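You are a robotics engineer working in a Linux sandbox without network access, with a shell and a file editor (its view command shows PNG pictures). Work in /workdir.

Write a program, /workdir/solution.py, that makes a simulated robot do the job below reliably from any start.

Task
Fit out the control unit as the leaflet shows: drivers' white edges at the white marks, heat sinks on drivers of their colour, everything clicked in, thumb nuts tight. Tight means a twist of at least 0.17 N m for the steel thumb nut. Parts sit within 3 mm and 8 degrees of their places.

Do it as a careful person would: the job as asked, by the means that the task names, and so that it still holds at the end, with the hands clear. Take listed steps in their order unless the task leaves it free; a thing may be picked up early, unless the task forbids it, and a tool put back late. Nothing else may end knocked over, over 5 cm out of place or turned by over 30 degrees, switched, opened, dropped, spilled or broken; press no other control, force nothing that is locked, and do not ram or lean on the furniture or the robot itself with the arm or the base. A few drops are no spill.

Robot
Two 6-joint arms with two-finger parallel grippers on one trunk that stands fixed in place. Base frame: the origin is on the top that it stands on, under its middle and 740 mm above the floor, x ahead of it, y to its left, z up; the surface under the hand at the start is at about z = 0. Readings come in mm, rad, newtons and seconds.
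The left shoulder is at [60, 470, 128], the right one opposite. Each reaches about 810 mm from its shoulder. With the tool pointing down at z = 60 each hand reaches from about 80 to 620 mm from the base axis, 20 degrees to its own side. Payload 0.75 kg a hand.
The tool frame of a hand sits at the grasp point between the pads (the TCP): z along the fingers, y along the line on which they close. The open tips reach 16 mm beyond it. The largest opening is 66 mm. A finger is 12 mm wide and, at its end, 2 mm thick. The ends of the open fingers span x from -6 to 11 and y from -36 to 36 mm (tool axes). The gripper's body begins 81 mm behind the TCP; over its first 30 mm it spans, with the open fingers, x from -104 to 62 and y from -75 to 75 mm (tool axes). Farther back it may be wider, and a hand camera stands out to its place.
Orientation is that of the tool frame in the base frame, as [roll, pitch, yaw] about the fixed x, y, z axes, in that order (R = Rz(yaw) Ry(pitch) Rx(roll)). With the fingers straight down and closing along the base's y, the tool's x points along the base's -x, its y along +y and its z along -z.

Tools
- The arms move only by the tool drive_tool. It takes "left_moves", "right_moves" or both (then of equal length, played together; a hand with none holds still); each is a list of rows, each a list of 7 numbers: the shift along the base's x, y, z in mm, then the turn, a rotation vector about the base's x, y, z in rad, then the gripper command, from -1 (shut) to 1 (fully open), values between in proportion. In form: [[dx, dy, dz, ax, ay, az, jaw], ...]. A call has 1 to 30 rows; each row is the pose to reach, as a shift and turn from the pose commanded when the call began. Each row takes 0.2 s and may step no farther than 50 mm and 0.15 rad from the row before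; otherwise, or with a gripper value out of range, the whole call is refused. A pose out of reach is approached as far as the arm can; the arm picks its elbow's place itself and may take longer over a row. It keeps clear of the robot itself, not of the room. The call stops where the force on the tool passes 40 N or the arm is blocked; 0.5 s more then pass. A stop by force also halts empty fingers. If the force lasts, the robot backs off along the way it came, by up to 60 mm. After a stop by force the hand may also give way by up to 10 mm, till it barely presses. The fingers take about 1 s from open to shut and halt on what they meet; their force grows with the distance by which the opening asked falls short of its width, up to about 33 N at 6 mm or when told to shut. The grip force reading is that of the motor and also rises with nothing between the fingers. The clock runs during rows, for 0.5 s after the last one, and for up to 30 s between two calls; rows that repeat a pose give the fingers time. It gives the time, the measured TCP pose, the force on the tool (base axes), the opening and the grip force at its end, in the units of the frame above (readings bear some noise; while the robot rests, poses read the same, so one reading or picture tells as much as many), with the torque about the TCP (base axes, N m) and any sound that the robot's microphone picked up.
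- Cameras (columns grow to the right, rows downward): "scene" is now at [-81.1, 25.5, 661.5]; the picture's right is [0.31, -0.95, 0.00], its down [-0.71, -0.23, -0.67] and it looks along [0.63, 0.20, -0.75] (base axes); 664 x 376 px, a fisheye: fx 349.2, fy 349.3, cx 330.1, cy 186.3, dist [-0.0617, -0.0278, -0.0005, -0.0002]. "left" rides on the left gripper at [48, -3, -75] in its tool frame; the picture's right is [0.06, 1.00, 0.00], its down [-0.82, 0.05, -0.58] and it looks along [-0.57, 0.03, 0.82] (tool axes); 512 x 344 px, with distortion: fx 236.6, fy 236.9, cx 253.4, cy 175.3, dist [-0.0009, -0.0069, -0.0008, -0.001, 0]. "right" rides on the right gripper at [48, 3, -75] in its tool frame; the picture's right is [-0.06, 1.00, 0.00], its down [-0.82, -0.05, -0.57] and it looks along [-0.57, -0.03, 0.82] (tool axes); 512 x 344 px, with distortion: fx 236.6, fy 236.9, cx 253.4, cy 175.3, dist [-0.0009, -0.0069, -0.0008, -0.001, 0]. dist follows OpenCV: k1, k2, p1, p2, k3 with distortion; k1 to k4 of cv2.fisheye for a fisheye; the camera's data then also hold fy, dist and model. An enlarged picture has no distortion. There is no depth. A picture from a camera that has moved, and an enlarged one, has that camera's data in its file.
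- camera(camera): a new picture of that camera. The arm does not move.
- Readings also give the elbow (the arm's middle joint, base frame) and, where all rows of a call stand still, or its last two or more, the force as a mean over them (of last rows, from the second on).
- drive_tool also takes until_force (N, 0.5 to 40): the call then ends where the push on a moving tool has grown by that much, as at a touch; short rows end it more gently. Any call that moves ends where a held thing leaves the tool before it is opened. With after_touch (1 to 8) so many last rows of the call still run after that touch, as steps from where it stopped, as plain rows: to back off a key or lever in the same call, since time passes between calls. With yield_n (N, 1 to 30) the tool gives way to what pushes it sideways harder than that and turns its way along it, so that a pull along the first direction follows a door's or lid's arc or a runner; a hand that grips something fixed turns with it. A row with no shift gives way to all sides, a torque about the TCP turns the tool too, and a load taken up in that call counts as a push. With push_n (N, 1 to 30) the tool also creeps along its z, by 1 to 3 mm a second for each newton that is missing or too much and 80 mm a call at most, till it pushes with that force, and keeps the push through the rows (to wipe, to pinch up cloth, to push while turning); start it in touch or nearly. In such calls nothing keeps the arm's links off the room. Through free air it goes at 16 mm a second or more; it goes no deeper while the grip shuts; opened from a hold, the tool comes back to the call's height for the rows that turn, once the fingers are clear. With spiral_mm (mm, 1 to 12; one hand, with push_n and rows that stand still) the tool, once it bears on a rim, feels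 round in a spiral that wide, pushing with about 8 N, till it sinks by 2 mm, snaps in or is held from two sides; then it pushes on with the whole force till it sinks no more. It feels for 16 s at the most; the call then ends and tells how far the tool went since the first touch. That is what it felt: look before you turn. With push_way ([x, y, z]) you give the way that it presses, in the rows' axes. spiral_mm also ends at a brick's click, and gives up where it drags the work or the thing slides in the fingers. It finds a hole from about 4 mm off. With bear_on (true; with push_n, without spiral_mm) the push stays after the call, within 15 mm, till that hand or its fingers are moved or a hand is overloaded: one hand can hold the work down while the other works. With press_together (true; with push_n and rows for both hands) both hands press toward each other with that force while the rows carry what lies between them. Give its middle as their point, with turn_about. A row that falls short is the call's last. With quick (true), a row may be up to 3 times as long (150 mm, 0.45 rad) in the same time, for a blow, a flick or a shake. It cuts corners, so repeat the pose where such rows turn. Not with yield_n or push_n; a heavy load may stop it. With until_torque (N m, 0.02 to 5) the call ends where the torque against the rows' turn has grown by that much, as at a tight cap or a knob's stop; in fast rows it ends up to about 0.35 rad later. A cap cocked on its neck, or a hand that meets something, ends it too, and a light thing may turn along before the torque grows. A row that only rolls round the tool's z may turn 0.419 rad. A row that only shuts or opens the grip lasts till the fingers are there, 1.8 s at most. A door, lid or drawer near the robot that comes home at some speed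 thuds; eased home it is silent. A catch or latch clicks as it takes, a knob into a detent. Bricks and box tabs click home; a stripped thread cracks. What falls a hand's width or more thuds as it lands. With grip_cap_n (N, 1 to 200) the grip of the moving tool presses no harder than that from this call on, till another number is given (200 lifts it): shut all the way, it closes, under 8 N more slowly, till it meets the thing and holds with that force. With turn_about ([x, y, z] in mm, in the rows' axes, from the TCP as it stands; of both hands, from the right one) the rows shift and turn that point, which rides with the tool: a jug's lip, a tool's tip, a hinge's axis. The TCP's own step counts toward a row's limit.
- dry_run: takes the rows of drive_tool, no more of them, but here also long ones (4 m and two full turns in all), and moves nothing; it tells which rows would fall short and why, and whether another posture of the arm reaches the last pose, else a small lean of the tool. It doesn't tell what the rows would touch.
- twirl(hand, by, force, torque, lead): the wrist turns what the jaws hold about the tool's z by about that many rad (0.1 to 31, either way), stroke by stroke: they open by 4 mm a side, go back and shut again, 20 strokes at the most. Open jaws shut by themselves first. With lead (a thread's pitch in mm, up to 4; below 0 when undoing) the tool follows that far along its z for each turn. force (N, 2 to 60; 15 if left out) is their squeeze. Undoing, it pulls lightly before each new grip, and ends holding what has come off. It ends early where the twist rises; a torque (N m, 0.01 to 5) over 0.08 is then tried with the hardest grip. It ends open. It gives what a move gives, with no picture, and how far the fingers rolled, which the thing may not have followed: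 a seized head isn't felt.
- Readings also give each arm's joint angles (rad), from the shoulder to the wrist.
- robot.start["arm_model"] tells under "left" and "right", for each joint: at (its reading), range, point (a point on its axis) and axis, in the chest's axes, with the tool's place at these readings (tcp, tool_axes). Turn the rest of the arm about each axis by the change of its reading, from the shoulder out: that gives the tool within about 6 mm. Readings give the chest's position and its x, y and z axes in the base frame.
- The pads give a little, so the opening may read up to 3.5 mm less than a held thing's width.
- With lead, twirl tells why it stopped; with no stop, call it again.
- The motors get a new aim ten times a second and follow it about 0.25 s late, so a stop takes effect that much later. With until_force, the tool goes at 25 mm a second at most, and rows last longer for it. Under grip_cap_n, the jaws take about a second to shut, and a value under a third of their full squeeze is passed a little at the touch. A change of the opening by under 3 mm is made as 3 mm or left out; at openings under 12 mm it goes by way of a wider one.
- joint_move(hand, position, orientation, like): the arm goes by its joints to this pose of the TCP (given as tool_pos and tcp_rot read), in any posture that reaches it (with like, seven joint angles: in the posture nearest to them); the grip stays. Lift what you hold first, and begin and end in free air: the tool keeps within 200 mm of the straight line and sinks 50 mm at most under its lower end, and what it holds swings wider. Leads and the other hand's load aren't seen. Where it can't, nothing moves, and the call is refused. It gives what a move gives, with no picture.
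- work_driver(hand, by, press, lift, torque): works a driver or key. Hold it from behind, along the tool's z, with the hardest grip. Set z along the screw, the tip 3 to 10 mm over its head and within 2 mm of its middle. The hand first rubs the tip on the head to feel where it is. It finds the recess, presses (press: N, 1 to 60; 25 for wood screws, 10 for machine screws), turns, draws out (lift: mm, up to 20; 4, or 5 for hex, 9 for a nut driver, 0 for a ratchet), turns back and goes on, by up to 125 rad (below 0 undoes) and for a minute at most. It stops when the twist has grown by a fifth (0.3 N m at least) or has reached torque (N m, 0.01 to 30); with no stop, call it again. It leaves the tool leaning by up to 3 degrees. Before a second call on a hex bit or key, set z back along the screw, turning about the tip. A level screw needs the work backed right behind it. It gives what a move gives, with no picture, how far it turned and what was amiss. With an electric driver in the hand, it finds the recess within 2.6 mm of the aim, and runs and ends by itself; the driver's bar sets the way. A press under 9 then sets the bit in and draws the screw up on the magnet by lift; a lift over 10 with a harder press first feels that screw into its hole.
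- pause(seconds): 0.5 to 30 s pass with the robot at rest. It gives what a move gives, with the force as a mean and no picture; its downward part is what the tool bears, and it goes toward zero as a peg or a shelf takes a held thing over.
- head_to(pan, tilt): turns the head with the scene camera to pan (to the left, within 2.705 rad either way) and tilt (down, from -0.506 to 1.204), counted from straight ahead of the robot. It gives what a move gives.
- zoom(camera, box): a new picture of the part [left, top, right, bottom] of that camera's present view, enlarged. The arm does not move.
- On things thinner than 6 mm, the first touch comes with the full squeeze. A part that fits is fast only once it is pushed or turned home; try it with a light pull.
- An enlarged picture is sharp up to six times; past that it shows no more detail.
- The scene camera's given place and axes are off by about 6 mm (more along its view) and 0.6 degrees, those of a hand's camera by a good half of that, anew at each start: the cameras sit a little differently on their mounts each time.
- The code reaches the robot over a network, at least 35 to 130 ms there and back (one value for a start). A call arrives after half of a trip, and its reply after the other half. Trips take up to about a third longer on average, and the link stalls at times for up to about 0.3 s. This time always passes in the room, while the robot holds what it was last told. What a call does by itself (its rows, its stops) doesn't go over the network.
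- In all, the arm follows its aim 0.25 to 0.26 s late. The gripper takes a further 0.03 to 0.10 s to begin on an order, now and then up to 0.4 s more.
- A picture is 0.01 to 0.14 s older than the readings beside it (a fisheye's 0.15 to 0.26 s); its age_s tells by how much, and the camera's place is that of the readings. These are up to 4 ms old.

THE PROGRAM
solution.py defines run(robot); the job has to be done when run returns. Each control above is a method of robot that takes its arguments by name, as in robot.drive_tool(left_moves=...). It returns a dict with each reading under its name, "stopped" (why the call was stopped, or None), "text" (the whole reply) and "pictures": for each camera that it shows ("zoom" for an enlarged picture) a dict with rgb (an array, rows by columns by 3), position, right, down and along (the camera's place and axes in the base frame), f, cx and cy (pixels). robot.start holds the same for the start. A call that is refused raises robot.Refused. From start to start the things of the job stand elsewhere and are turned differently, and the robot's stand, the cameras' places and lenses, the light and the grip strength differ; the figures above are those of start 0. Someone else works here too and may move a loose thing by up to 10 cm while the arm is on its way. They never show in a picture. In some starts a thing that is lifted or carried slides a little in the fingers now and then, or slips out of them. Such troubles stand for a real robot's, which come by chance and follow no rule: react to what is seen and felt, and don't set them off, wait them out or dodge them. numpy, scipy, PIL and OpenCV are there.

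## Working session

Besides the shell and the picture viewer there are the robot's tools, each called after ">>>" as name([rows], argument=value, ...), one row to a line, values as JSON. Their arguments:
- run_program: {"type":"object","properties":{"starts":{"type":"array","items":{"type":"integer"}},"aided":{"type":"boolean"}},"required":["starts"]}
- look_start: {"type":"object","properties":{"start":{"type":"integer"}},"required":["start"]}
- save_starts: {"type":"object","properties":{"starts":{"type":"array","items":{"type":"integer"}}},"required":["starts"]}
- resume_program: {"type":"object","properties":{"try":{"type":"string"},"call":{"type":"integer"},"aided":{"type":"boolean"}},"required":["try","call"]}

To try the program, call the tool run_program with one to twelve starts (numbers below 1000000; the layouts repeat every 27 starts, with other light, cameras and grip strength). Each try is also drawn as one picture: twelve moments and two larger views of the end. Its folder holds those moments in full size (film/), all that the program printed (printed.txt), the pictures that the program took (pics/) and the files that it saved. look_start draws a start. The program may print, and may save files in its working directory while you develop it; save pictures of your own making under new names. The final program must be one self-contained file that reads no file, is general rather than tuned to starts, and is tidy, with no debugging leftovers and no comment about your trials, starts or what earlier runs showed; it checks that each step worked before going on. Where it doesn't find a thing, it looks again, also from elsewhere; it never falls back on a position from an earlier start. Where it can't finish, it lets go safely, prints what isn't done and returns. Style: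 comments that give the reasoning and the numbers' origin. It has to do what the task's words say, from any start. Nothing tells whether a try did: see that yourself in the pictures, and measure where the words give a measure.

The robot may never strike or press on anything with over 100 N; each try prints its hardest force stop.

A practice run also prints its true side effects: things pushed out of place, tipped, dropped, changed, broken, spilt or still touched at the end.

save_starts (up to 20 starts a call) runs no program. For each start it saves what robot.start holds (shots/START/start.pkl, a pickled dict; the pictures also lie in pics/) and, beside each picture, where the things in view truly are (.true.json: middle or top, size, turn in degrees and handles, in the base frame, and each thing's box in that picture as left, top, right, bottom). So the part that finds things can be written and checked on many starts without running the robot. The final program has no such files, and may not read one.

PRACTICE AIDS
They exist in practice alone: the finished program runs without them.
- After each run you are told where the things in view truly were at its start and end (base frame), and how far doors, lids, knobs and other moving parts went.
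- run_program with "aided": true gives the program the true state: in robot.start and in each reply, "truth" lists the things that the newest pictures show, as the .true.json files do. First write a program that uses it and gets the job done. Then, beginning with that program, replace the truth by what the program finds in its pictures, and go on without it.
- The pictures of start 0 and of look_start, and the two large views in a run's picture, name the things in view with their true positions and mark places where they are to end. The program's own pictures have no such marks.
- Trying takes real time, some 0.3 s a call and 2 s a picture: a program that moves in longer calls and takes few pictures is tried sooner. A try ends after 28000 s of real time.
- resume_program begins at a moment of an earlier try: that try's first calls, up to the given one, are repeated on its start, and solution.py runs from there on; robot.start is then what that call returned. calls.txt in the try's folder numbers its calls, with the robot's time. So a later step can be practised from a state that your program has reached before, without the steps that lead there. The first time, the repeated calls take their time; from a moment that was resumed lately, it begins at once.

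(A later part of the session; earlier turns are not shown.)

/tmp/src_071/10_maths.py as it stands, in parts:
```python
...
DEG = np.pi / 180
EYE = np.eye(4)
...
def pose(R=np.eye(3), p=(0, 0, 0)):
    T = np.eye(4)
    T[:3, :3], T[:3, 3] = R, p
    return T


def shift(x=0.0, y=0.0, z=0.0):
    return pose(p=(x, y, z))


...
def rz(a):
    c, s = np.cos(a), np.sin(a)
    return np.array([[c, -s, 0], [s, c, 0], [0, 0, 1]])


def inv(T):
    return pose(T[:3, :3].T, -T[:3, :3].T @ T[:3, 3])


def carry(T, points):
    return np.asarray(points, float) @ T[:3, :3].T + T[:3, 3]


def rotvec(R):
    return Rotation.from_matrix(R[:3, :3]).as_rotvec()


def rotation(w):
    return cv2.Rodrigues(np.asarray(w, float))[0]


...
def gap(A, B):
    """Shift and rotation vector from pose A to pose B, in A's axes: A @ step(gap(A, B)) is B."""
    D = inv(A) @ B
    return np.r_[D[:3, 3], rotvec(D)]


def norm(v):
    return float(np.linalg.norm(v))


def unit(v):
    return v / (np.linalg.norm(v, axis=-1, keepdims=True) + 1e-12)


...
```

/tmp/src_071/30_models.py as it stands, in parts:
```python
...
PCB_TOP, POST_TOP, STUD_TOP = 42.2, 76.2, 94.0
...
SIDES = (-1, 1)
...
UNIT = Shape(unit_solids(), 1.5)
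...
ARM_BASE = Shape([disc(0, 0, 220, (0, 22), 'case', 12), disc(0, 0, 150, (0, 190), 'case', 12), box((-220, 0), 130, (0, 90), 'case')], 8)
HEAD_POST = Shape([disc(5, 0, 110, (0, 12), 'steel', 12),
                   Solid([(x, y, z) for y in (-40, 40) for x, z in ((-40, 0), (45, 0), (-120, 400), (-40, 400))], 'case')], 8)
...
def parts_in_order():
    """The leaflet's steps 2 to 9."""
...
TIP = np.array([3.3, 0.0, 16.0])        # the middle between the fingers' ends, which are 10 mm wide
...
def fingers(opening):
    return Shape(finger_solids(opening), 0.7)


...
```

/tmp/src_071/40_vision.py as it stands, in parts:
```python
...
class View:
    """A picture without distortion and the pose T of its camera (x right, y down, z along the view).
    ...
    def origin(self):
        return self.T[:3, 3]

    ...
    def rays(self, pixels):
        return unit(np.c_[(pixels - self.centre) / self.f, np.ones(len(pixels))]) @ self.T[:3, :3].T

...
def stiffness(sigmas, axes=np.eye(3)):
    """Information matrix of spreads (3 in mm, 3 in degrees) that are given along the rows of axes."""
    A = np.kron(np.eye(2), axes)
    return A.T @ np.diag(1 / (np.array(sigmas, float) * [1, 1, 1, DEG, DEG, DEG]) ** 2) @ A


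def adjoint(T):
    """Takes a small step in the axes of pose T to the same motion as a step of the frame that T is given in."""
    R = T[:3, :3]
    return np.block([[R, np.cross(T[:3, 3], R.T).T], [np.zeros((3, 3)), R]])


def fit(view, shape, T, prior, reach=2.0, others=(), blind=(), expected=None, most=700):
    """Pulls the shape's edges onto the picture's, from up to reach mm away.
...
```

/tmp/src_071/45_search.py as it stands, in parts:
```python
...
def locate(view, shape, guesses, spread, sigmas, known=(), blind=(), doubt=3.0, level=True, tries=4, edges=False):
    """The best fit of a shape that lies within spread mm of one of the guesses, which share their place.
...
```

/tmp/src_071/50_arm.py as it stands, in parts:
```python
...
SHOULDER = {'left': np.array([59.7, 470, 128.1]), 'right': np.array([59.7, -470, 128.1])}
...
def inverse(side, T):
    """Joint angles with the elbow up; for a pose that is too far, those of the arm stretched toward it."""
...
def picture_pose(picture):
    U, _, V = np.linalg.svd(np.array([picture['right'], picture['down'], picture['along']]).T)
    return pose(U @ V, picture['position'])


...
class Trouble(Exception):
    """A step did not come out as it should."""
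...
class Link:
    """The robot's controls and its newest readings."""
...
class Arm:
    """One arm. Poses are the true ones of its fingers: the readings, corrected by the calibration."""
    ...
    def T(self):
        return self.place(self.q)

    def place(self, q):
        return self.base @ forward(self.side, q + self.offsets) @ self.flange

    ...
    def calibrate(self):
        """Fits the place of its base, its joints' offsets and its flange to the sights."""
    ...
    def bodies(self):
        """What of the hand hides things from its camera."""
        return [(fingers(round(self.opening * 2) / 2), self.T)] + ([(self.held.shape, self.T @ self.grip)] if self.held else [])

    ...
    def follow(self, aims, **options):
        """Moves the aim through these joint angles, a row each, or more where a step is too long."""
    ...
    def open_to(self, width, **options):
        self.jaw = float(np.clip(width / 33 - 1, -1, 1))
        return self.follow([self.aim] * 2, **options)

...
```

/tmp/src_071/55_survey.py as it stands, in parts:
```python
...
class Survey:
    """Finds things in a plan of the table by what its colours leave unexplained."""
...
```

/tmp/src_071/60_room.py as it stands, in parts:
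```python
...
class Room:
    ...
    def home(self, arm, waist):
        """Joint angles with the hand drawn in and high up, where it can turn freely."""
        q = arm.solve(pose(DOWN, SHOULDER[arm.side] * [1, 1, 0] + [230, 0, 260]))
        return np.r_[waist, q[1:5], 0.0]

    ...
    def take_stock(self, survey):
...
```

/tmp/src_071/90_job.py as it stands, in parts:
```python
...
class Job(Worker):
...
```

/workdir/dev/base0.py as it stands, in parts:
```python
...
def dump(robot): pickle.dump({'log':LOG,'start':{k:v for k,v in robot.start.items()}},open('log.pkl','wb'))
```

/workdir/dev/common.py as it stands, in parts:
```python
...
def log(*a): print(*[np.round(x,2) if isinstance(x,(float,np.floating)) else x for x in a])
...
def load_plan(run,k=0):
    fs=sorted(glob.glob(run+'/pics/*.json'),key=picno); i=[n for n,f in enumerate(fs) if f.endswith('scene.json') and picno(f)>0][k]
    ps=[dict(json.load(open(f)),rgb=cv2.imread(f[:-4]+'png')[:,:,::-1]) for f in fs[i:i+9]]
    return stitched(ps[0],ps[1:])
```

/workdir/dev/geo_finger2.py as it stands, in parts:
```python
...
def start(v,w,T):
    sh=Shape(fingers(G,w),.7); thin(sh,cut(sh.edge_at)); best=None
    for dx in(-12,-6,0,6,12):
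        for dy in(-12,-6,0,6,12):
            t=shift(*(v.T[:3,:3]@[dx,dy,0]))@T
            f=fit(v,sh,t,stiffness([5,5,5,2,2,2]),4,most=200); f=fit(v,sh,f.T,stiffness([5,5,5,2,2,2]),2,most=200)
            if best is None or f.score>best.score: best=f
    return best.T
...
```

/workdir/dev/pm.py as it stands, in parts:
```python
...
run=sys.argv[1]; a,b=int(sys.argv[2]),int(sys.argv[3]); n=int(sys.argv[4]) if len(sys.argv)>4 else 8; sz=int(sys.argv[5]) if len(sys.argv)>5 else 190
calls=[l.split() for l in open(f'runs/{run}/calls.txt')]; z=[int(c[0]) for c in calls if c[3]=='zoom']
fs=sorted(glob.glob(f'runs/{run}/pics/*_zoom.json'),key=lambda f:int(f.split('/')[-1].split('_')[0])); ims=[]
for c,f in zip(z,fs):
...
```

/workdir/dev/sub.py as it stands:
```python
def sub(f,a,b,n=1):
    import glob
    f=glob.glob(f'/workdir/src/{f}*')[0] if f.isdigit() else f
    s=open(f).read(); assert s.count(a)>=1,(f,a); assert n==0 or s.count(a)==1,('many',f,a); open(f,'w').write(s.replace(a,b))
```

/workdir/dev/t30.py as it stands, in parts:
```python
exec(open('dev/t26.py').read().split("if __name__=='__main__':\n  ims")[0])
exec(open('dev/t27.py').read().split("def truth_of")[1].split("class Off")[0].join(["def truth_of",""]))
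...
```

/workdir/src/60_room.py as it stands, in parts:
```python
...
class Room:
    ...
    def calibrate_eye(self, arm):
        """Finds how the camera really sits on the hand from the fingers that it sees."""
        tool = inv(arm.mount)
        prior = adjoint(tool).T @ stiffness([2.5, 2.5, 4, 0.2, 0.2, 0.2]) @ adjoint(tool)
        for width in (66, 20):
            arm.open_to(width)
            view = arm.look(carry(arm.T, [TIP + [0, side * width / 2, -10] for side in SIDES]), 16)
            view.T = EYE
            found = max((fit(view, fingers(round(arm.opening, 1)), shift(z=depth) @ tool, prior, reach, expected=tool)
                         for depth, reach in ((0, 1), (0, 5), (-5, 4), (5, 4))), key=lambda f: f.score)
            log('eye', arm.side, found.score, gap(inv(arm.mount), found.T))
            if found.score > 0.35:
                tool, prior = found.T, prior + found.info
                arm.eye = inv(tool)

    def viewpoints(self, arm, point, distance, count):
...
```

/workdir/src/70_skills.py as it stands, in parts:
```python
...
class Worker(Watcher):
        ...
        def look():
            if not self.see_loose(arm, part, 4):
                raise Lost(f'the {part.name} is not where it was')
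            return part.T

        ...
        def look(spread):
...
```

```bash
cd /workdir; grep -v -E "rested|trim|travel|settle" runs/073_start150/printed.txt | cut -c1-190 | head -90
```

```text
[3] eye left 0.92 [-1.5   3.    1.89 -0.   -0.    0.01]
[5] eye left 0.57 [-1.52  2.97  1.83 -0.    0.    0.  ]
[8] eye right 0.41 [ 5.   -2.89  2.86  0.   -0.   -0.  ]
[10] eye right 0.06 [ 5.01 -2.88  2.89  0.   -0.    0.  ]
[24]   survey red driver 0.83 0.56 [ 86.73 266.92   8.55]
[24]   survey red fuse 0.78 0.73 [ 329.97 -194.43    2.83]
[24]   survey red sink 0.78 0.51 [336.84 309.95   5.8 ]
[24]   survey green block 0.71 0.63 [ 224.89 -308.34    8.74]
[24]   survey green sink 0.73 0.46 [281.18 314.71   6.87]
[24]   survey green driver 0.0 0.01 [166.37 545.86   7.34]
[24]   survey blue driver 0.74 0.56 [ -7.81 232.57   9.47]
[24]   survey blue fuse 0.84 0.59 [276.42 -62.21   3.91]
[24]   survey blue sink 0.7 0.51 [309.65 480.02   6.53]
[24]   survey purple driver 0.7 0.42 [242.02 447.72   7.07]
[24]   survey purple sink 0.79 0.41 [281.54 367.42   6.81]
[24]   survey yellow fuse 0.77 0.68 [334.16 -58.15   4.2 ]
[24]   survey orange block 0.74 0.78 [ 406.07 -137.74    6.86]
[24]   survey black fan 0.9 0.44 [405.14 -28.     8.09]
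[24]   survey white relay 0.75 0.42 [147.   166.71   9.68]
[24]   survey steel nut 0.9 0.57 [ 328.68 -119.1     8.67]
[24]   survey steel nut 0.9 0.37 [ 429.23 -221.99    7.84]
[30] unit view right 0.71 1959 [ 0.23  4.12 10.54 -0.01  0.01  0.03]
[30]   calibrate [0.01 0.02 0.01 0.05 0.03 0.05] [-5.09 -0.22 -0.2  -0.09 -0.16  0.12  0.74  0.11  1.16 -1.31 -2.12  1.83 -0.08  0.01  0.04 -0.    0.02  0.01]
[33] unit view right 0.74 2193 [ 8.04 -9.09 -6.64 -0.   -0.01  0.02]
[33]   calibrate [0.48 0.22 0.06 0.16 0.45 0.34] [-8.38  4.53 -2.91  0.02  0.19  0.05  0.29 -0.27  0.48 -1.88 -0.84  2.03 -0.98  1.26  2.19  0.15  0.11  0.01]
[37] unit view right 0.83 2097 [ 0.76  0.    1.3   0.   -0.01 -0.  ]
[37]   calibrate [0.57 0.5  0.86 0.49 0.58 0.38] [-6.4   0.71 -2.25 -0.02 -0.14  0.08  0.47  0.03  0.12 -1.88 -1.02  2.41 -1.12  1.55  4.15  0.12 -0.16  0.01]
[40] unit view right 0.84 2309 [ 0.67  0.15 -0.62  0.   -0.   -0.  ]
[40]   calibrate [0.24 0.58 0.7  0.48 0.85 0.44] [-6.84  0.11 -1.6   0.14 -0.08  0.07  0.46  0.28 -0.03 -1.91 -1.08  2.34 -1.58  1.27  4.64  0.01 -0.17  0.01]
[44] unit view right 0.67 1925 [ 0.16  0.    0.14 -0.   -0.    0.  ]
[44]   calibrate [0.16 0.44 0.65 0.67 0.75 0.53] [-7.3  -0.18 -1.56 -0.   -0.09  0.07  0.44  0.1   0.03 -1.91 -1.12  2.35 -1.45  1.26  5.09 -0.01 -0.22  0.01]
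[47] unit view right 0.82 2212 [ 0.27 -0.   -0.9   0.   -0.   -0.  ]
[47]   calibrate [0.27 0.51 0.94 0.62 0.7  0.35] [-7.51 -0.68 -0.89 -0.02 -0.07  0.07  0.44  0.14 -0.03 -1.92 -1.14  2.36 -1.52  1.35  5.43 -0.02 -0.22  0.01]
[50] unit view right 0.76 2183 [ 0.32 -0.3  -0.05 -0.   -0.   -0.  ]
[50]   calibrate [0.33 0.5  0.86 0.59 0.7  0.31] [-7.21 -0.7  -0.91  0.01 -0.09  0.07  0.46  0.15 -0.01 -1.93 -1.16  2.38 -1.55  1.36  5.52 -0.04 -0.21  0.01]
[57] unit view left 0.82 2130 [-2.43 -2.26  0.4  -0.01 -0.02 -0.  ]
[57]   calibrate [0.02 0.   0.   0.01 0.05 0.02] [-2.63 -2.96 -0.08  0.14 -0.1  -0.1  -0.62 -0.3   0.29  0.79 -1.19 -0.43  0.01  0.06  0.06  0.01 -0.   -0.  ]
[60] unit view left 0.7 2041 [ 1.31  0.31  1.25 -0.   -0.   -0.  ]
[60]   calibrate [0.11 0.06 0.04 0.13 0.13 0.07] [-5.93 -4.21 -1.18 -0.1   0.04 -0.06 -0.38  0.08 -0.29  1.13 -0.92 -0.4  -0.18  0.13  0.16  0.01  0.03 -0.  ]
[63] unit view left 0.78 2270 [ 0.53  0.8   0.29  0.01 -0.   -0.  ]
[63]   calibrate [0.14 0.2  0.36 0.84 0.15 0.13] [-6.33 -3.9  -1.46  0.19 -0.01 -0.05 -0.28  0.03 -0.42  0.91 -0.77 -0.32 -0.5  -0.35 -0.38 -0.04  0.07 -0.  ]
[67] unit view left 0.87 2087 [ 1.24 -0.56 -0.73 -0.01  0.    0.  ]
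[67]   calibrate [0.31 0.21 0.86 0.96 0.24 0.58] [-6.75 -4.4  -1.3   0.1   0.1  -0.04 -0.23 -0.12 -0.27  1.06 -0.9  -0.25  0.02 -0.07 -0.06 -0.13 -0.01 -0.  ]
[71] unit view left 0.78 2327 [ 0.13 -0.24 -0.39 -0.    0.   -0.  ]
[71]   calibrate [0.41 0.17 0.82 0.83 0.34 0.61] [-6.8  -4.15 -1.49  0.11  0.14 -0.04 -0.25 -0.15 -0.32  1.07 -0.87 -0.28  0.11 -0.06 -0.06 -0.15 -0.01 -0.  ]
[74] unit view left 0.63 2255 [ 0.5  -0.03  0.11 -0.   -0.   -0.  ]
[74]   calibrate [0.48 0.25 0.72 0.88 0.43 0.75] [-6.36 -3.91 -1.51  0.06  0.06 -0.05 -0.31 -0.08 -0.32  1.1  -0.87 -0.38  0.1  -0.11  0.04 -0.13  0.02 -0.  ]
[77] unit view left 0.75 2331 [ 0.21 -0.01 -0.11 -0.   -0.   -0.  ]
[77]   calibrate [0.52 0.23 0.67 0.77 0.44 0.7 ] [-6.55 -3.87 -1.47  0.11  0.08 -0.05 -0.29 -0.12 -0.32  1.09 -0.88 -0.35  0.09 -0.14  0.04 -0.14  0.02 -0.  ]
[79] CHECKPOINT set up
[79] PLAN red fuse 3 right 1 21.92 23.01 left 0.0 0.02
[84]   see red fuse 24 0.0 -0.95 [ 292.05 -165.79    2.48] moved [-37.92  28.64  -0.36] tilt 0.0
[84]   see red fuse 300 0.0 0.0 [ 292.43 -169.34   11.26] moved [-37.55  25.09   8.43] tilt 28.36
[84]   see red fuse 1 0.0 -0.95 [ 294.01 -167.92    2.79] moved [-35.96  26.51  -0.04] tilt 3.02
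[84] TROUBLE the red fuse is not where it was
Amiss: the red fuse is not where it was.
[103]   survey red driver 0.83 0.56 [ 86.72 266.91   8.54]
[103]   survey red fuse 0.79 0.69 [ 356.22 -282.07    3.07]
[103]   survey red sink 0.79 0.51 [336.79 309.92   5.84]
[103]   survey green block 0.72 0.63 [ 224.86 -308.32    8.77]
[103]   survey green sink 0.73 0.45 [281.12 314.66   6.95]
[103]   survey green driver 0.0 0.01 [166.35 545.86   7.35]
[103]   survey blue driver 0.74 0.56 [ -7.82 232.57   9.48]
[103]   survey blue fuse 0.84 0.59 [276.38 -62.2    3.93]
[103]   survey blue sink 0.69 0.51 [309.63 479.99   6.53]
[103]   survey purple driver 0.7 0.42 [241.97 447.58   7.17]
[103]   survey purple sink 0.79 0.41 [281.48 367.34   6.84]
[103]   survey yellow fuse 0.77 0.68 [334.15 -58.14   4.2 ]
[103]   survey orange block 0.74 0.78 [ 406.02 -137.72    6.89]
[103]   survey black fan 0.9 0.44 [405.12 -28.     8.08]
[103]   survey white relay 0.76 0.41 [147.01 166.71   9.64]
[103]   survey steel nut 0.9 0.57 [ 328.68 -119.1     8.64]
[103]   survey steel nut 0.9 0.37 [ 429.25 -222.      7.8 ]
[103] PLAN red fuse 3 right 1 21.92 22.86 left 0.0 0.02
[107]   see red fuse 24 0.72 0.8 [ 353.02 -281.      2.72] moved [-3.2   1.07 -0.35] tilt 1.35
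[110]   see red fuse 1 0.76 0.81 [ 353.29 -280.84    2.58] moved [ 0.27  0.16 -0.13] tilt 2.12
[114]   at part [ 1.21 -0.88 -0.02  0.67 -0.42 -0.09] [1.7, 0.2, 3.2]
[115]   shut 0.0 26.0 [ 1.29 -1.35  1.61  0.85 -0.3  -0.22]
[117] TROUBLE the fingers shut to 0.0 mm on the red fuse
Amiss: the fingers shut to 0.0 mm on the red fuse.
[120] PLAN red fuse 3 right 1 20.96 21.62 left 0.0 0.02
[124]   see red fuse 24 0.77 0.83 [ 353.18 -281.03    2.23] moved [-0.11 -0.19 -0.36] tilt 1.84
[127]   see red fuse 1 0.62 0.81 [ 353.15 -281.05    2.54] moved [-0.02 -0.01  0.31] tilt 1.57
[129]   at part [ 0.34  0.23 -0.01  0.24 -0.37 -0.06] [2.5, 0.5, 3.4]
[130]   shut 0.0 25.7 [ 1.13 -0.35  0.29  0.36 -0.39  0.41]
[132] TROUBLE the fingers shut to 0.0 mm on the red fuse
Amiss: the fingers shut to 0.0 mm on the red fuse.
[135] PLAN red fuse 3 right 1 20.96 21.43 left 0.0 0.02
[140]   see red fuse 24 0.74 0.72 [ 353.14 -281.28    2.79] moved [-0.02 -0.23  0.25] tilt 1.21
[143]   see red fuse 1 0.73 0.69 [ 353.21 -281.35    2.77] moved [ 0.07 -0.07 -0.02] tilt 2.33
```

```bash
cd /workdir; cat > dev/t41.py <<'EOF'
exec(open('dev/common.py').read())
class R: pass
for f in sorted(glob.glob('shots/*/start.pkl'))[:5]:
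    r=R(); r.start=pickle.load(open(f,'rb')); l=Link(r)
    for s in SHOULDER:
        a=Arm(l,s,r.start['pictures'][s]); print(f,s,a.mount[:3,3],rotvec(a.mount)/DEG)
seen={}
for run in sorted(glob.glob('runs/0[4-7]*_start*')):
    try: c=[l.split()[3] for l in open(run+'/calls.txt')][:10]
    except: continue
    if c==['drive_tool','drive_tool','zoom','drive_tool','zoom']*2: seen[int(run.split('start')[1])]=run
print(len(seen),sorted(seen)); pickle.dump(seen,open('/tmp/eyes.pkl','wb'))
EOF
python3 dev/t41.py; python3 dev/pm.py 073_start150 1 10 2 512
```

```text
shots/0/start.pkl left [ 47.861  -2.825 -72.986] [-27.957 -26.439  83.694]
shots/0/start.pkl right [ 47.885   1.381 -75.51 ] [-26.861 -28.581  90.231]
shots/1/start.pkl left [ 47.571  -2.947 -73.421] [-28.031 -26.477  83.62 ]
shots/1/start.pkl right [ 47.714   2.152 -75.306] [-26.869 -28.596  90.28 ]
shots/10/start.pkl left [ 47.819  -2.949 -73.342] [-28.121 -26.39   83.581]
shots/10/start.pkl right [ 48.731   2.065 -75.543] [-26.866 -28.497  90.245]
shots/11/start.pkl left [ 48.168  -2.48  -73.197] [-28.139 -26.542  83.508]
shots/11/start.pkl right [ 47.542   3.504 -75.468] [-26.982 -28.593  90.194]
shots/12/start.pkl left [ 48.051  -2.886 -73.36 ] [-28.07  -26.537  83.646]
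shots/12/start.pkl right [ 49.178   2.986 -75.394] [-26.934 -28.639  90.303]
54 [0, 1, 2, 3, 4, 5, 6, 7, 8, 9, 10, 11, 12, 13, 14, 15, 16, 17, 18, 19, 20, 21, 22, 23, 24, 25, 26, 27, 28, 29, 30, 31, 32, 33, 34, 35, 36, 39, 45, 46, 54, 56, 57, 58, 59, 60, 61, 62, 63, 108, 119, 127, 143, 150]
4
```

View /workdir/m.png

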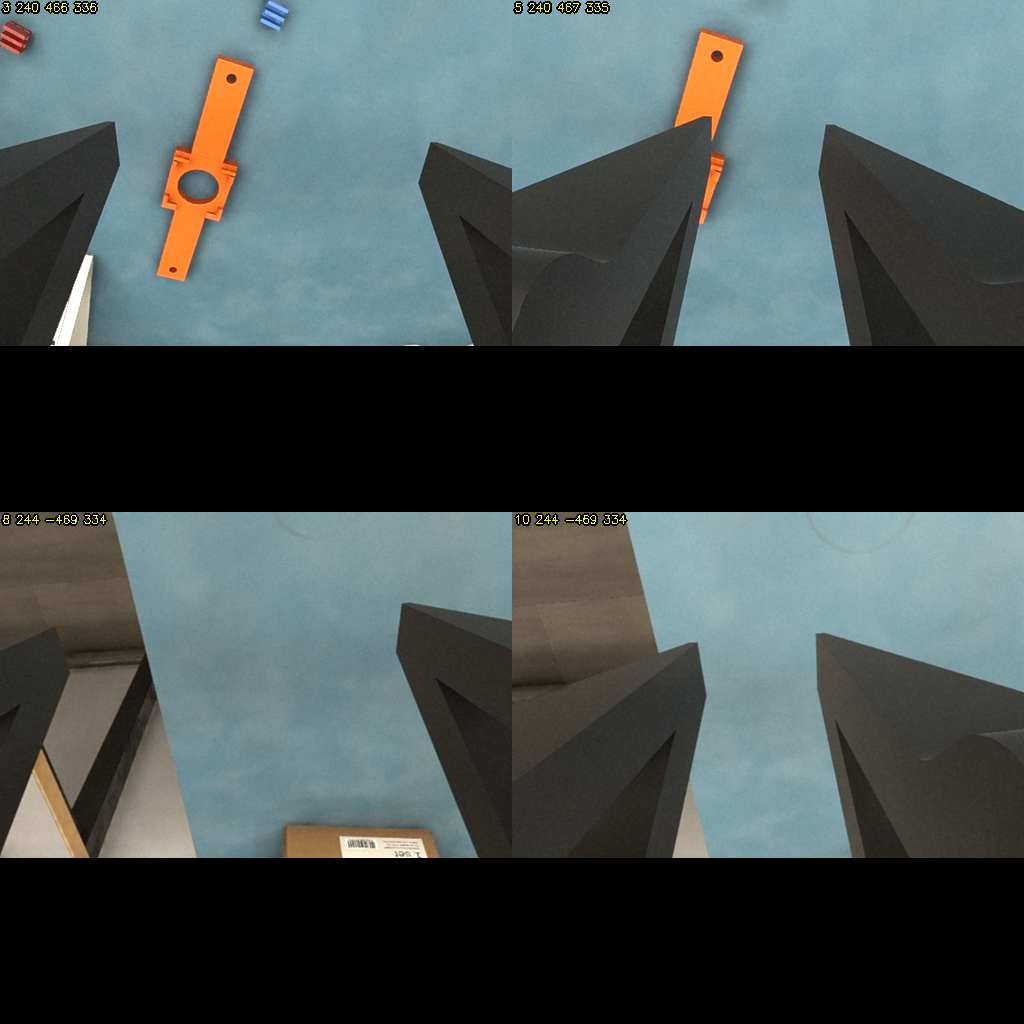

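```bash
cd /workdir; cat > dev/t42.py <<'EOF'
exec(open('dev/common.py').read())
seen=pickle.load(open('/tmp/eyes.pkl','rb'))
MOUNT={'left':pose(rotation(np.array([-28.07,-26.5,83.62])*DEG),(47.9,-2.9,-73.3)),'right':pose(rotation(np.array([-26.9,-28.58,90.25])*DEG),(48,2.5,-75.4))}
def cal(views,side,starts):
    tool=inv(MOUNT[side]); prior=adjoint(tool).T@stiffness([2.5,2.5,4,.2,.2,.2])@adjoint(tool); sc=[]
    for w,view in zip((66,20),views):
        found=max((fit(view,fingers(w),shift(*s)@tool,prior,r,expected=tool) for s,r in starts),key=lambda f:f.score); sc.append(found.score)
        if found.score>.35: tool,prior=found.T,prior+found.info
    return sc,gap(inv(MOUNT[side]),tool)[:3]
old=[((0,0,0),1),((0,0,0),5),((0,0,-5),4),((0,0,5),4)]
new=[((0,0,0),1),((0,0,0),5)]+[(s,3) for s in itertools.product((-3,3),(-3,3),(-6,0,6))]
for s,run in sorted(seen.items())[int(sys.argv[1])::2]:
    fs=sorted(glob.glob(run+'/pics/*_zoom.json'),key=picno)[:4]
    vs=[View(dict(json.load(open(f)),rgb=cv2.imread(f[:-4]+'png')[:,:,::-1]),EYE) for f in fs]
    for side,v in (('left',vs[:2]),('right',vs[2:])):
        a,b=cal(v,side,old),cal(v,side,new)
        print(s,side[0],np.round(a[0],2),np.round(b[0],2),b[1].round(1),'DIFF '+str((a[1]-b[1]).round(1)) if norm(a[1]-b[1])>.4 else '',flush=True)
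EOF
export OMP_NUM_THREADS=1 OPENBLAS_NUM_THREADS=1; (python3 dev/t42.py 0 > /tmp/e0.txt & python3 dev/t42.py 1 > /tmp/e1.txt; wait); sort -n /tmp/e0.txt /tmp/e1.txt | tr -s ' ' | paste - -
```

```text
0 l [0.91 0.68] [0.91 0.68] [ 3.1 1.6 -1.4] 	0 r [0.78 0.74] [0.78 0.74] [ 2.2 0.1 -1.3] 
1 l [0.82 0.45] [0.82 0.45] [-0.2 0.3 -0.6] 	1 r [0.91 0.76] [0.91 0.76] [ 1.1 -1.3 -1.7] 
2 l [0.93 0.54] [0.93 0.54] [ 1.5 -0.8 2.6] 	2 r [0.8 0.29] [0.8 0.29] [-0.4 -0.3 -2.4] 
3 l [0.9 0.3] [0.9 0.3] [-2.6 -0.9 1.8] 	3 r [0.86 0.38] [0.86 0.38] [-2.9 -1.7 -0.6] 
4 l [0.88 0.74] [0.88 0.74] [-0. -4.5 2.2] 	4 r [0.88 0.47] [0.88 0.47] [-1.5 -1.5 1.3] 
5 l [0.08 0.18] [0.08 0.17] [0. 0. 0.] 	5 r [0.05 0.07] [0.05 0.1 ] [0. 0. 0.] 
6 l [0.84 0.49] [0.84 0.49] [-3.5 -0.7 -1.5] 	6 r [0.76 0.51] [0.76 0.51] [ 1.3 0.7 -7.4] 
7 l [0.89 0.67] [0.89 0.67] [ 2. -0.2 -0.6] 	7 r [0.77 0.64] [0.77 0.64] [3. 0. 2.3] 
8 l [0.89 0.7 ] [0.89 0.7 ] [-3.1 0.6 4.8] 	8 r [0.8 0.49] [0.8 0.49] [ 5.1 -0.7 -6.6] 
9 l [0.88 0.39] [0.88 0.39] [1.4 1.4 4. ] 	9 r [0.9 0.43] [0.9 0.43] [ 4.9 -0.6 -1.7] 
10 l [0.86 0.31] [0.86 0.31] [-3.4 -2.5 0.5] 	10 r [0.77 0.54] [0.77 0.54] [ 4. 1. -7.5] 
11 l [0.79 0.42] [0.79 0.42] [-6.4 2.4 7. ] 	11 r [0.89 0.41] [0.89 0.41] [-1.2 2.6 3.1] 
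12 l [0.12 0.11] [0.14 0.14] [0. 0. 0.] 	12 r [0.5] [0.5] [ 0.6 0.2 -3.3] 
13 l [0.89 0.41] [0.89 0.41] [-2.1 -0.8 2.5] 	13 r [0.91 0.52] [0.91 0.52] [ 1.4 1.4 -1.1] 
14 l [0.87 0.34] [0.87 0.35] [-4.1 4. 0.6] 	14 r [0.92 0.75] [0.92 0.75] [ 4.3 0.4 -7.9] 
15 l [0.9 0.6] [0.9 0.6] [-1.8 0.8 2.5] 	15 r [0.8 0.65] [0.8 0.65] [ 2. -2.7 -1.6] 
16 l [0.89 0.42] [0.89 0.42] [ 1.2 -0.9 -6.5] 	16 r [0.88 0.64] [0.88 0.64] [-3.5 -1.9 1.6] 
17 l [0.87 0.4 ] [0.87 0.4 ] [-1.7 1.3 4.1] 	17 r [0.9 0.63] [0.9 0.63] [0.1 1.8 4.2] 
18 l [] [] [0. 0. 0.] 	18 r [] [] [0. 0. 0.] 
19 l [0.81 0.68] [0.81 0.68] [-1.1 -4.1 -2.1] 	19 r [0.86 0.38] [0.86 0.38] [-2.5 -5.7 3.3] 
20 l [0.85 0.59] [0.85 0.59] [-2.7 2.6 9.8] 	20 r [0.9 0.65] [0.9 0.65] [ 0.2 1.7 -3.6] 
21 l [0.91 0.54] [0.91 0.54] [-1.3 -0.1 1.8] 	21 r [0.84 0.32] [0.84 0.32] [ 4.5 -0.8 -9.2] 
22 l [0.88 0.52] [0.88 0.52] [0.4 1. 7.3] 	22 r [0.92 0.41] [0.92 0.41] [-1.9 0.9 -1.1] 
23 l [0.89 0.42] [0.89 0.42] [ 2. -4.6 -3.5] 	23 r [0.79 0.69] [0.79 0.69] [ 0.1 -0.6 6.1] 
24 l [0.85 0.67] [0.85 0.67] [-0.3 -0.7 -0.6] 	24 r [0.87 0.68] [0.87 0.68] [-3.7 -2.4 1.4] 
25 l [0.88 0.31] [0.88 0.31] [ 2.9 -0.9 -0. ] 	25 r [0.88 0.42] [0.88 0.42] [-0.7 0.6 -4.9] 
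26 l [0.9 0.69] [0.9 0.69] [ 4.9 0.4 -3.3] 	26 r [0.89 0.46] [0.89 0.46] [-2. -0.8 0.3] 
27 l [0.91 0.35] [0.91 0.35] [ 2.8 -1.7 0.1] 	27 r [0.68 0.65] [0.68 0.65] [ 1.9 -0.3 1. ] 
28 l [0.82 0.53] [0.82 0.53] [ 2.8 -0.7 0.2] 	28 r [0.92 0.41] [0.92 0.41] [ 2. 0.3 -4.1] 
29 l [0.92 0.4 ] [0.92 0.4 ] [-2.9 0.8 2.8] 	29 r [0.7 0.59] [0.7 0.59] [-2.8 0.9 4. ] 
30 l [0.93 0.77] [0.93 0.77] [ 2. -3.4 2.7] 	30 r [0.86 0.7 ] [0.86 0.7 ] [-1.9 -0.8 5.7] 
31 l [0.93 0.55] [0.93 0.56] [ 7.1 -1.4 -7.7] 	31 r [0.89 0.58] [0.89 0.58] [ 4.4 -2.1 -5.2] 
32 l [0.9 0.23] [0.9 0.23] [-4.2 2. 5.4] 	32 r [0.78 0.4 ] [0.78 0.4 ] [ 3.2 -1.9 -2.9] 
33 l [0.86 0.37] [0.86 0.37] [-1.6 -0.4 3.6] 	33 r [0.77 0.71] [0.77 0.71] [-0.4 -2.6 4.9] 
34 l [0.87 0.47] [0.87 0.47] [-1.9 1. 4.9] 	34 r [0.8 0.32] [0.8 0.32] [-3.1 1.5 2.6] 
35 l [0.92 0.35] [0.92 0.35] [-0.2 -1.8 6.5] 	35 r [0.79 0.36] [0.79 0.36] [ 3. -0. -5.5] 
36 l [0.88 0.57] [0.88 0.57] [-4.8 2.3 5.6] 	36 r [0.91 0.4 ] [0.91 0.4 ] [ 5.6 -3.2 -4.3] 
39 l [0.9 0.31] [0.9 0.31] [-0.9 -0.6 1.7] 	39 r [0.78 0.73] [0.78 0.73] [-0.9 -3.4 2. ] 
45 l [0.85 0.45] [0.85 0.45] [ 1.5 0. -4.5] 	45 r [0.64 0.35] [0.65 0.35] [-2.6 -0.8 1.7] 
46 l [0.74 0.46] [0.74 0.46] [ 3.2 -0.9 -2.5] 	46 r [0.9 0.32] [0.9 0.32] [ 2. -0.5 2.4] 
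54 l [0.91 0.7 ] [0.91 0.7 ] [-0.1 -2.2 1.4] 	54 r [0.84 0.44] [0.84 0.44] [ 5.5 -0.7 -2.8] 
56 l [0.91 0.68] [0.91 0.68] [ 5.8 -0. -4.6] 	56 r [0.74 0.49] [0.74 0.49] [-3. -1.7 1.9] 
57 l [0.91 0.69] [0.91 0.69] [-1.4 -0.7 3.8] 	57 r [0.9 0.58] [0.9 0.58] [4.5 1.7 0.6] 
58 l [0.85 0.3 ] [0.85 0.3 ] [-6. 1.5 7.5] 	58 r [0.91 0.68] [0.91 0.68] [ 5.8 -0.6 -2.6] 
59 l [0.87 0.57] [0.87 0.57] [-0.6 -3.2 4.5] 	59 r [0.73 0.61] [0.73 0.61] [-0.2 -1.8 -3.7] 
60 l [0.91 0.74] [0.91 0.74] [ 0. -1.8 3.2] 	60 r [0.67 0.62] [0.67 0.62] [-0.5 0.4 5. ] 
61 l [0.89 0.41] [0.89 0.41] [2.5 4.9 0.7] 	61 r [0.75 0.5 ] [0.75 0.5 ] [-2.3 -0.9 4.8] 
62 l [0.93 0.49] [0.93 0.49] [ 1.9 0.5 -2.8] 	62 r [0.78 0.33] [0.78 0.33] [-0.1 -1. 0.2] 
63 l [0.89 0.69] [0.89 0.69] [-1.4 2.9 -0.8] 	63 r [0.91 0.73] [0.91 0.73] [ 0.4 -0.6 -2.9] 
108 l [0.87 0.3 ] [0.87 0.3 ] [-3.1 0.3 4. ] 	108 r [0.76 0.41] [0.76 0.41] [-4.9 -0.9 6.2] 
119 l [0.77 0.37] [0.77 0.37] [-1.3 -0.8 8. ] 	119 r [0.85 0.37] [0.86 0.37] [-0.1 -0.3 4. ] 
127 l [0.75 0.62] [0.75 0.62] [-2.7 -2.5 2.6] 	127 r [0.9 0.75] [0.9 0.75] [ 0.1 -0.3 -4.6] 
143 l [0.9 0.61] [0.9 0.61] [-0.6 -1.5 10.4] 	143 r [0.75 0.62] [0.75 0.62] [-0.3 -1.1 -2.9] 
150 l [0.92 0.6 ] [0.92 0.6 ] [-2.1 3.4 2.4] 	150 r [0.51 0.06] [0.78 0.41] [ 5.8 -4.8 -3.1] DIFF [-0.9 0.8 3.2]
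```

```bash
cd /workdir; cp -r src /tmp/src_072; python3 - <<'EOF'
exec(open('dev/sub.py').read())
sub('60', '''        """Finds how the camera really sits on the hand from the fingers that it sees."""
        tool = inv(arm.mount)
        prior = adjoint(tool).T @ stiffness([2.5, 2.5, 4, 0.2, 0.2, 0.2]) @ adjoint(tool)
        for width in (66, 20):
            arm.open_to(width)
            view = arm.look(carry(arm.T, [TIP + [0, side * width / 2, -10] for side in SIDES]), 16)
            view.T = EYE
            found = max((fit(view, fingers(round(arm.opening, 1)), shift(z=depth) @ tool, prior, reach, expected=tool)
                         for depth, reach in ((0, 1), (0, 5), (-5, 4), (5, 4))), key=lambda f: f.score)
            log('eye', arm.side, found.score, gap(inv(arm.mount), found.T))
            if found.score > 0.35:
                tool, prior = found.T, prior + found.info
                arm.eye = inv(tool)
''', '''        """Finds how the camera really sits on the hand from the fingers that it sees. They show best against the mat,
        so the hand swings in over that. A fit that has caught only one finger shows about half of the edges."""
        def seen(width, tool, prior):
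            arm.open_to(width)
            view = arm.look(carry(arm.T, [TIP + [0, side * width / 2, -10] for side in SIDES]), 16)
            view.T = EYE
            starts = [(EYE, 1), (EYE, 5)] + [(shift(*off), 3) for off in itertools.product((-3, 3), (-3, 3), (-6, 0, 6))]
            found = max((fit(view, fingers(round(arm.opening, 1)), start @ tool, prior, reach, expected=tool) for start, reach in starts),
                        key=lambda f: f.score)
            log('eye', arm.side, found.score, gap(inv(arm.mount), found.T))
            return found

        told, fits = inv(arm.mount), []
        prior = adjoint(told).T @ stiffness([2.5, 2.5, 4, 0.2, 0.2, 0.2]) @ adjoint(told)
        for waist in (0.35, 0.7, 0.0):
            arm.follow([self.home(arm, -waist * np.sign(SHOULDER[arm.side][1]))])
            fits.append(seen(66, told, prior))
            if fits[-1].score > 0.65:
                break
        wide = max(fits, key=lambda f: f.score)
        if wide.score < 0.35:
            raise Trouble(f'the {arm.side} camera does not see its fingers')
        narrow = seen(20, wide.T, prior + wide.info)
        arm.eye = inv(narrow.T if narrow.score > 0.35 else wide.T)
        arm.follow([self.home(arm, 0)])
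''')
EOF
cat > dev/replay.py <<'EOF'
exec(open('dev/common.py').read())
import os
MOUNT={'left':pose(rotation(np.array([-28.07,-26.5,83.62])*DEG),(47.9,-2.9,-73.3)),'right':pose(rotation(np.array([-26.9,-28.58,90.25])*DEG),(48,2.5,-75.4))}
class L: pass
def pics(run):
    calls=[l.split() for l in open(f'runs/{run}/calls.txt')]; z=[int(c[0]) for c in calls if c[3]=='zoom']
    return dict(zip(z,sorted(glob.glob(f'runs/{run}/pics/*_zoom.json'),key=picno)))
def load(f): return dict(json.load(open(f)),rgb=cv2.imread(f[:-4]+'png')[:,:,::-1])
def put(arm,p,opening=66):
    arm.link.angles[arm.side]=inverse(arm.side,picture_pose(p)@inv(arm.mount)); arm.link.last={f'{arm.side}_gripper_width':opening}
    v=View(p,arm.T@arm.eye,arm.tint); arm.look=lambda *a,**k:v; return v
def room_of(run):
    """the calibration of a run of the old set-up, redone from its pictures"""
    P=pics(run); room=Job.__new__(Job); room.parts=parts_in_order(); room.link=L(); room.link.angles={}; room.arms=[]
    room.fixed=[(ARM_BASE, shift(*place[:2])) for place in SHOULDER.values()] + [(HEAD_POST, EYE)]
    cache=f'/tmp/room_{run}.pkl'; old=pickle.load(open(cache,'rb')) if os.path.exists(cache) else None
    if old: room.unit,room.leaflet,room.racks=old['unit'],old['leaflet'],{}
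    else: room.take_stock(Survey(load_plan('runs/'+run)))
    ks=sorted(P); out=dict(unit=room.unit,leaflet=room.leaflet)
    for side,eye,views in (('left',ks[0],ks[19:26]),('right',ks[2],ks[12:19])):
        a=Arm.__new__(Arm); a.link=room.link; a.side=side; a.base,a.offsets,a.flange=EYE,np.zeros(6),EYE; a.sights=[]; a.held=None; a.mount=MOUNT[side]
        a.tint=View(load(f'runs/{run}/pics/000_{side}.json'),EYE).tint; room.arms.append(a)
        if old: a.eye,a.base,a.offsets,a.flange=old[side]; continue
        tool=inv(a.mount); prior=adjoint(tool).T@stiffness([2.5,2.5,4,.2,.2,.2])@adjoint(tool); v=View(load(P[eye]),EYE)
        a.eye=inv(max((fit(v,fingers(66),shift(*s)@tool,prior,3,expected=tool) for s in itertools.product((-3,3),(-3,3),(-6,0,6))),key=lambda f:f.score).T)
        for k in views:
            view=put(a,load(P[k])); middle=shift(z=PCB_TOP)
            found=locate(view,UNIT,[room.unit@pose(rz(x*DEG)) for x in(-8,-4,0,4,8)],50,[30,30,20,5,5,8],blind=a.bodies(),level=False,tries=3)
            found=fit(view,UNIT,found.T,stiffness([30,30,30,5,5,5]),3,a.bodies(),a.bodies(),most=1200)
            if found.score>.45: a.sights.append((a.q,inv(a.T)@found.T@middle,room.unit@middle)); a.calibrate()
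        out[side]=a.eye,a.base,a.offsets,a.flange
    if not old: pickle.dump(out,open(cache,'wb'))
    for p in room.parts: p.T=None
    room.racks={}
    return room,P
def centre_spot(v,z=8):
    r=v.rays(np.array([[v.width/2,v.height/2]]))[0]; return v.origin+r*(z-v.origin[2])/r[2]
if __name__=='__main__' and len(sys.argv)>1 and sys.argv[0].endswith('replay.py'):
    for r in sys.argv[1:]: room_of(r)
EOF
export OMP_NUM_THREADS=1 OPENBLAS_NUM_THREADS=1; (python3 dev/replay.py 072_start21 072_start23 | grep calib | tail -1 & python3 dev/replay.py 072_start108 072_start127 | grep calib | tail -1; wait); python3 dev/pm.py 072_start23 1000 1461 10 152
```

```text
  calibrate [0.47  0.407 0.386 0.441 0.598 0.42 ] [ 0.727 -1.357 -0.885  0.156  0.064  0.02   0.127 -0.115  0.186  0.586 -0.875 -0.655  0.015 -0.279 -0.667  0.012 -0.037 -0.002]
  calibrate [0.511 0.499 0.555 0.732 0.975 0.541] [ 2.693 -4.197 -1.5    0.011 -0.178 -0.006 -0.035  0.122 -0.099 -0.062  1.135 -1.445 -0.091 -0.232 -0.434 -0.007 -0.117 -0.005]
40
```

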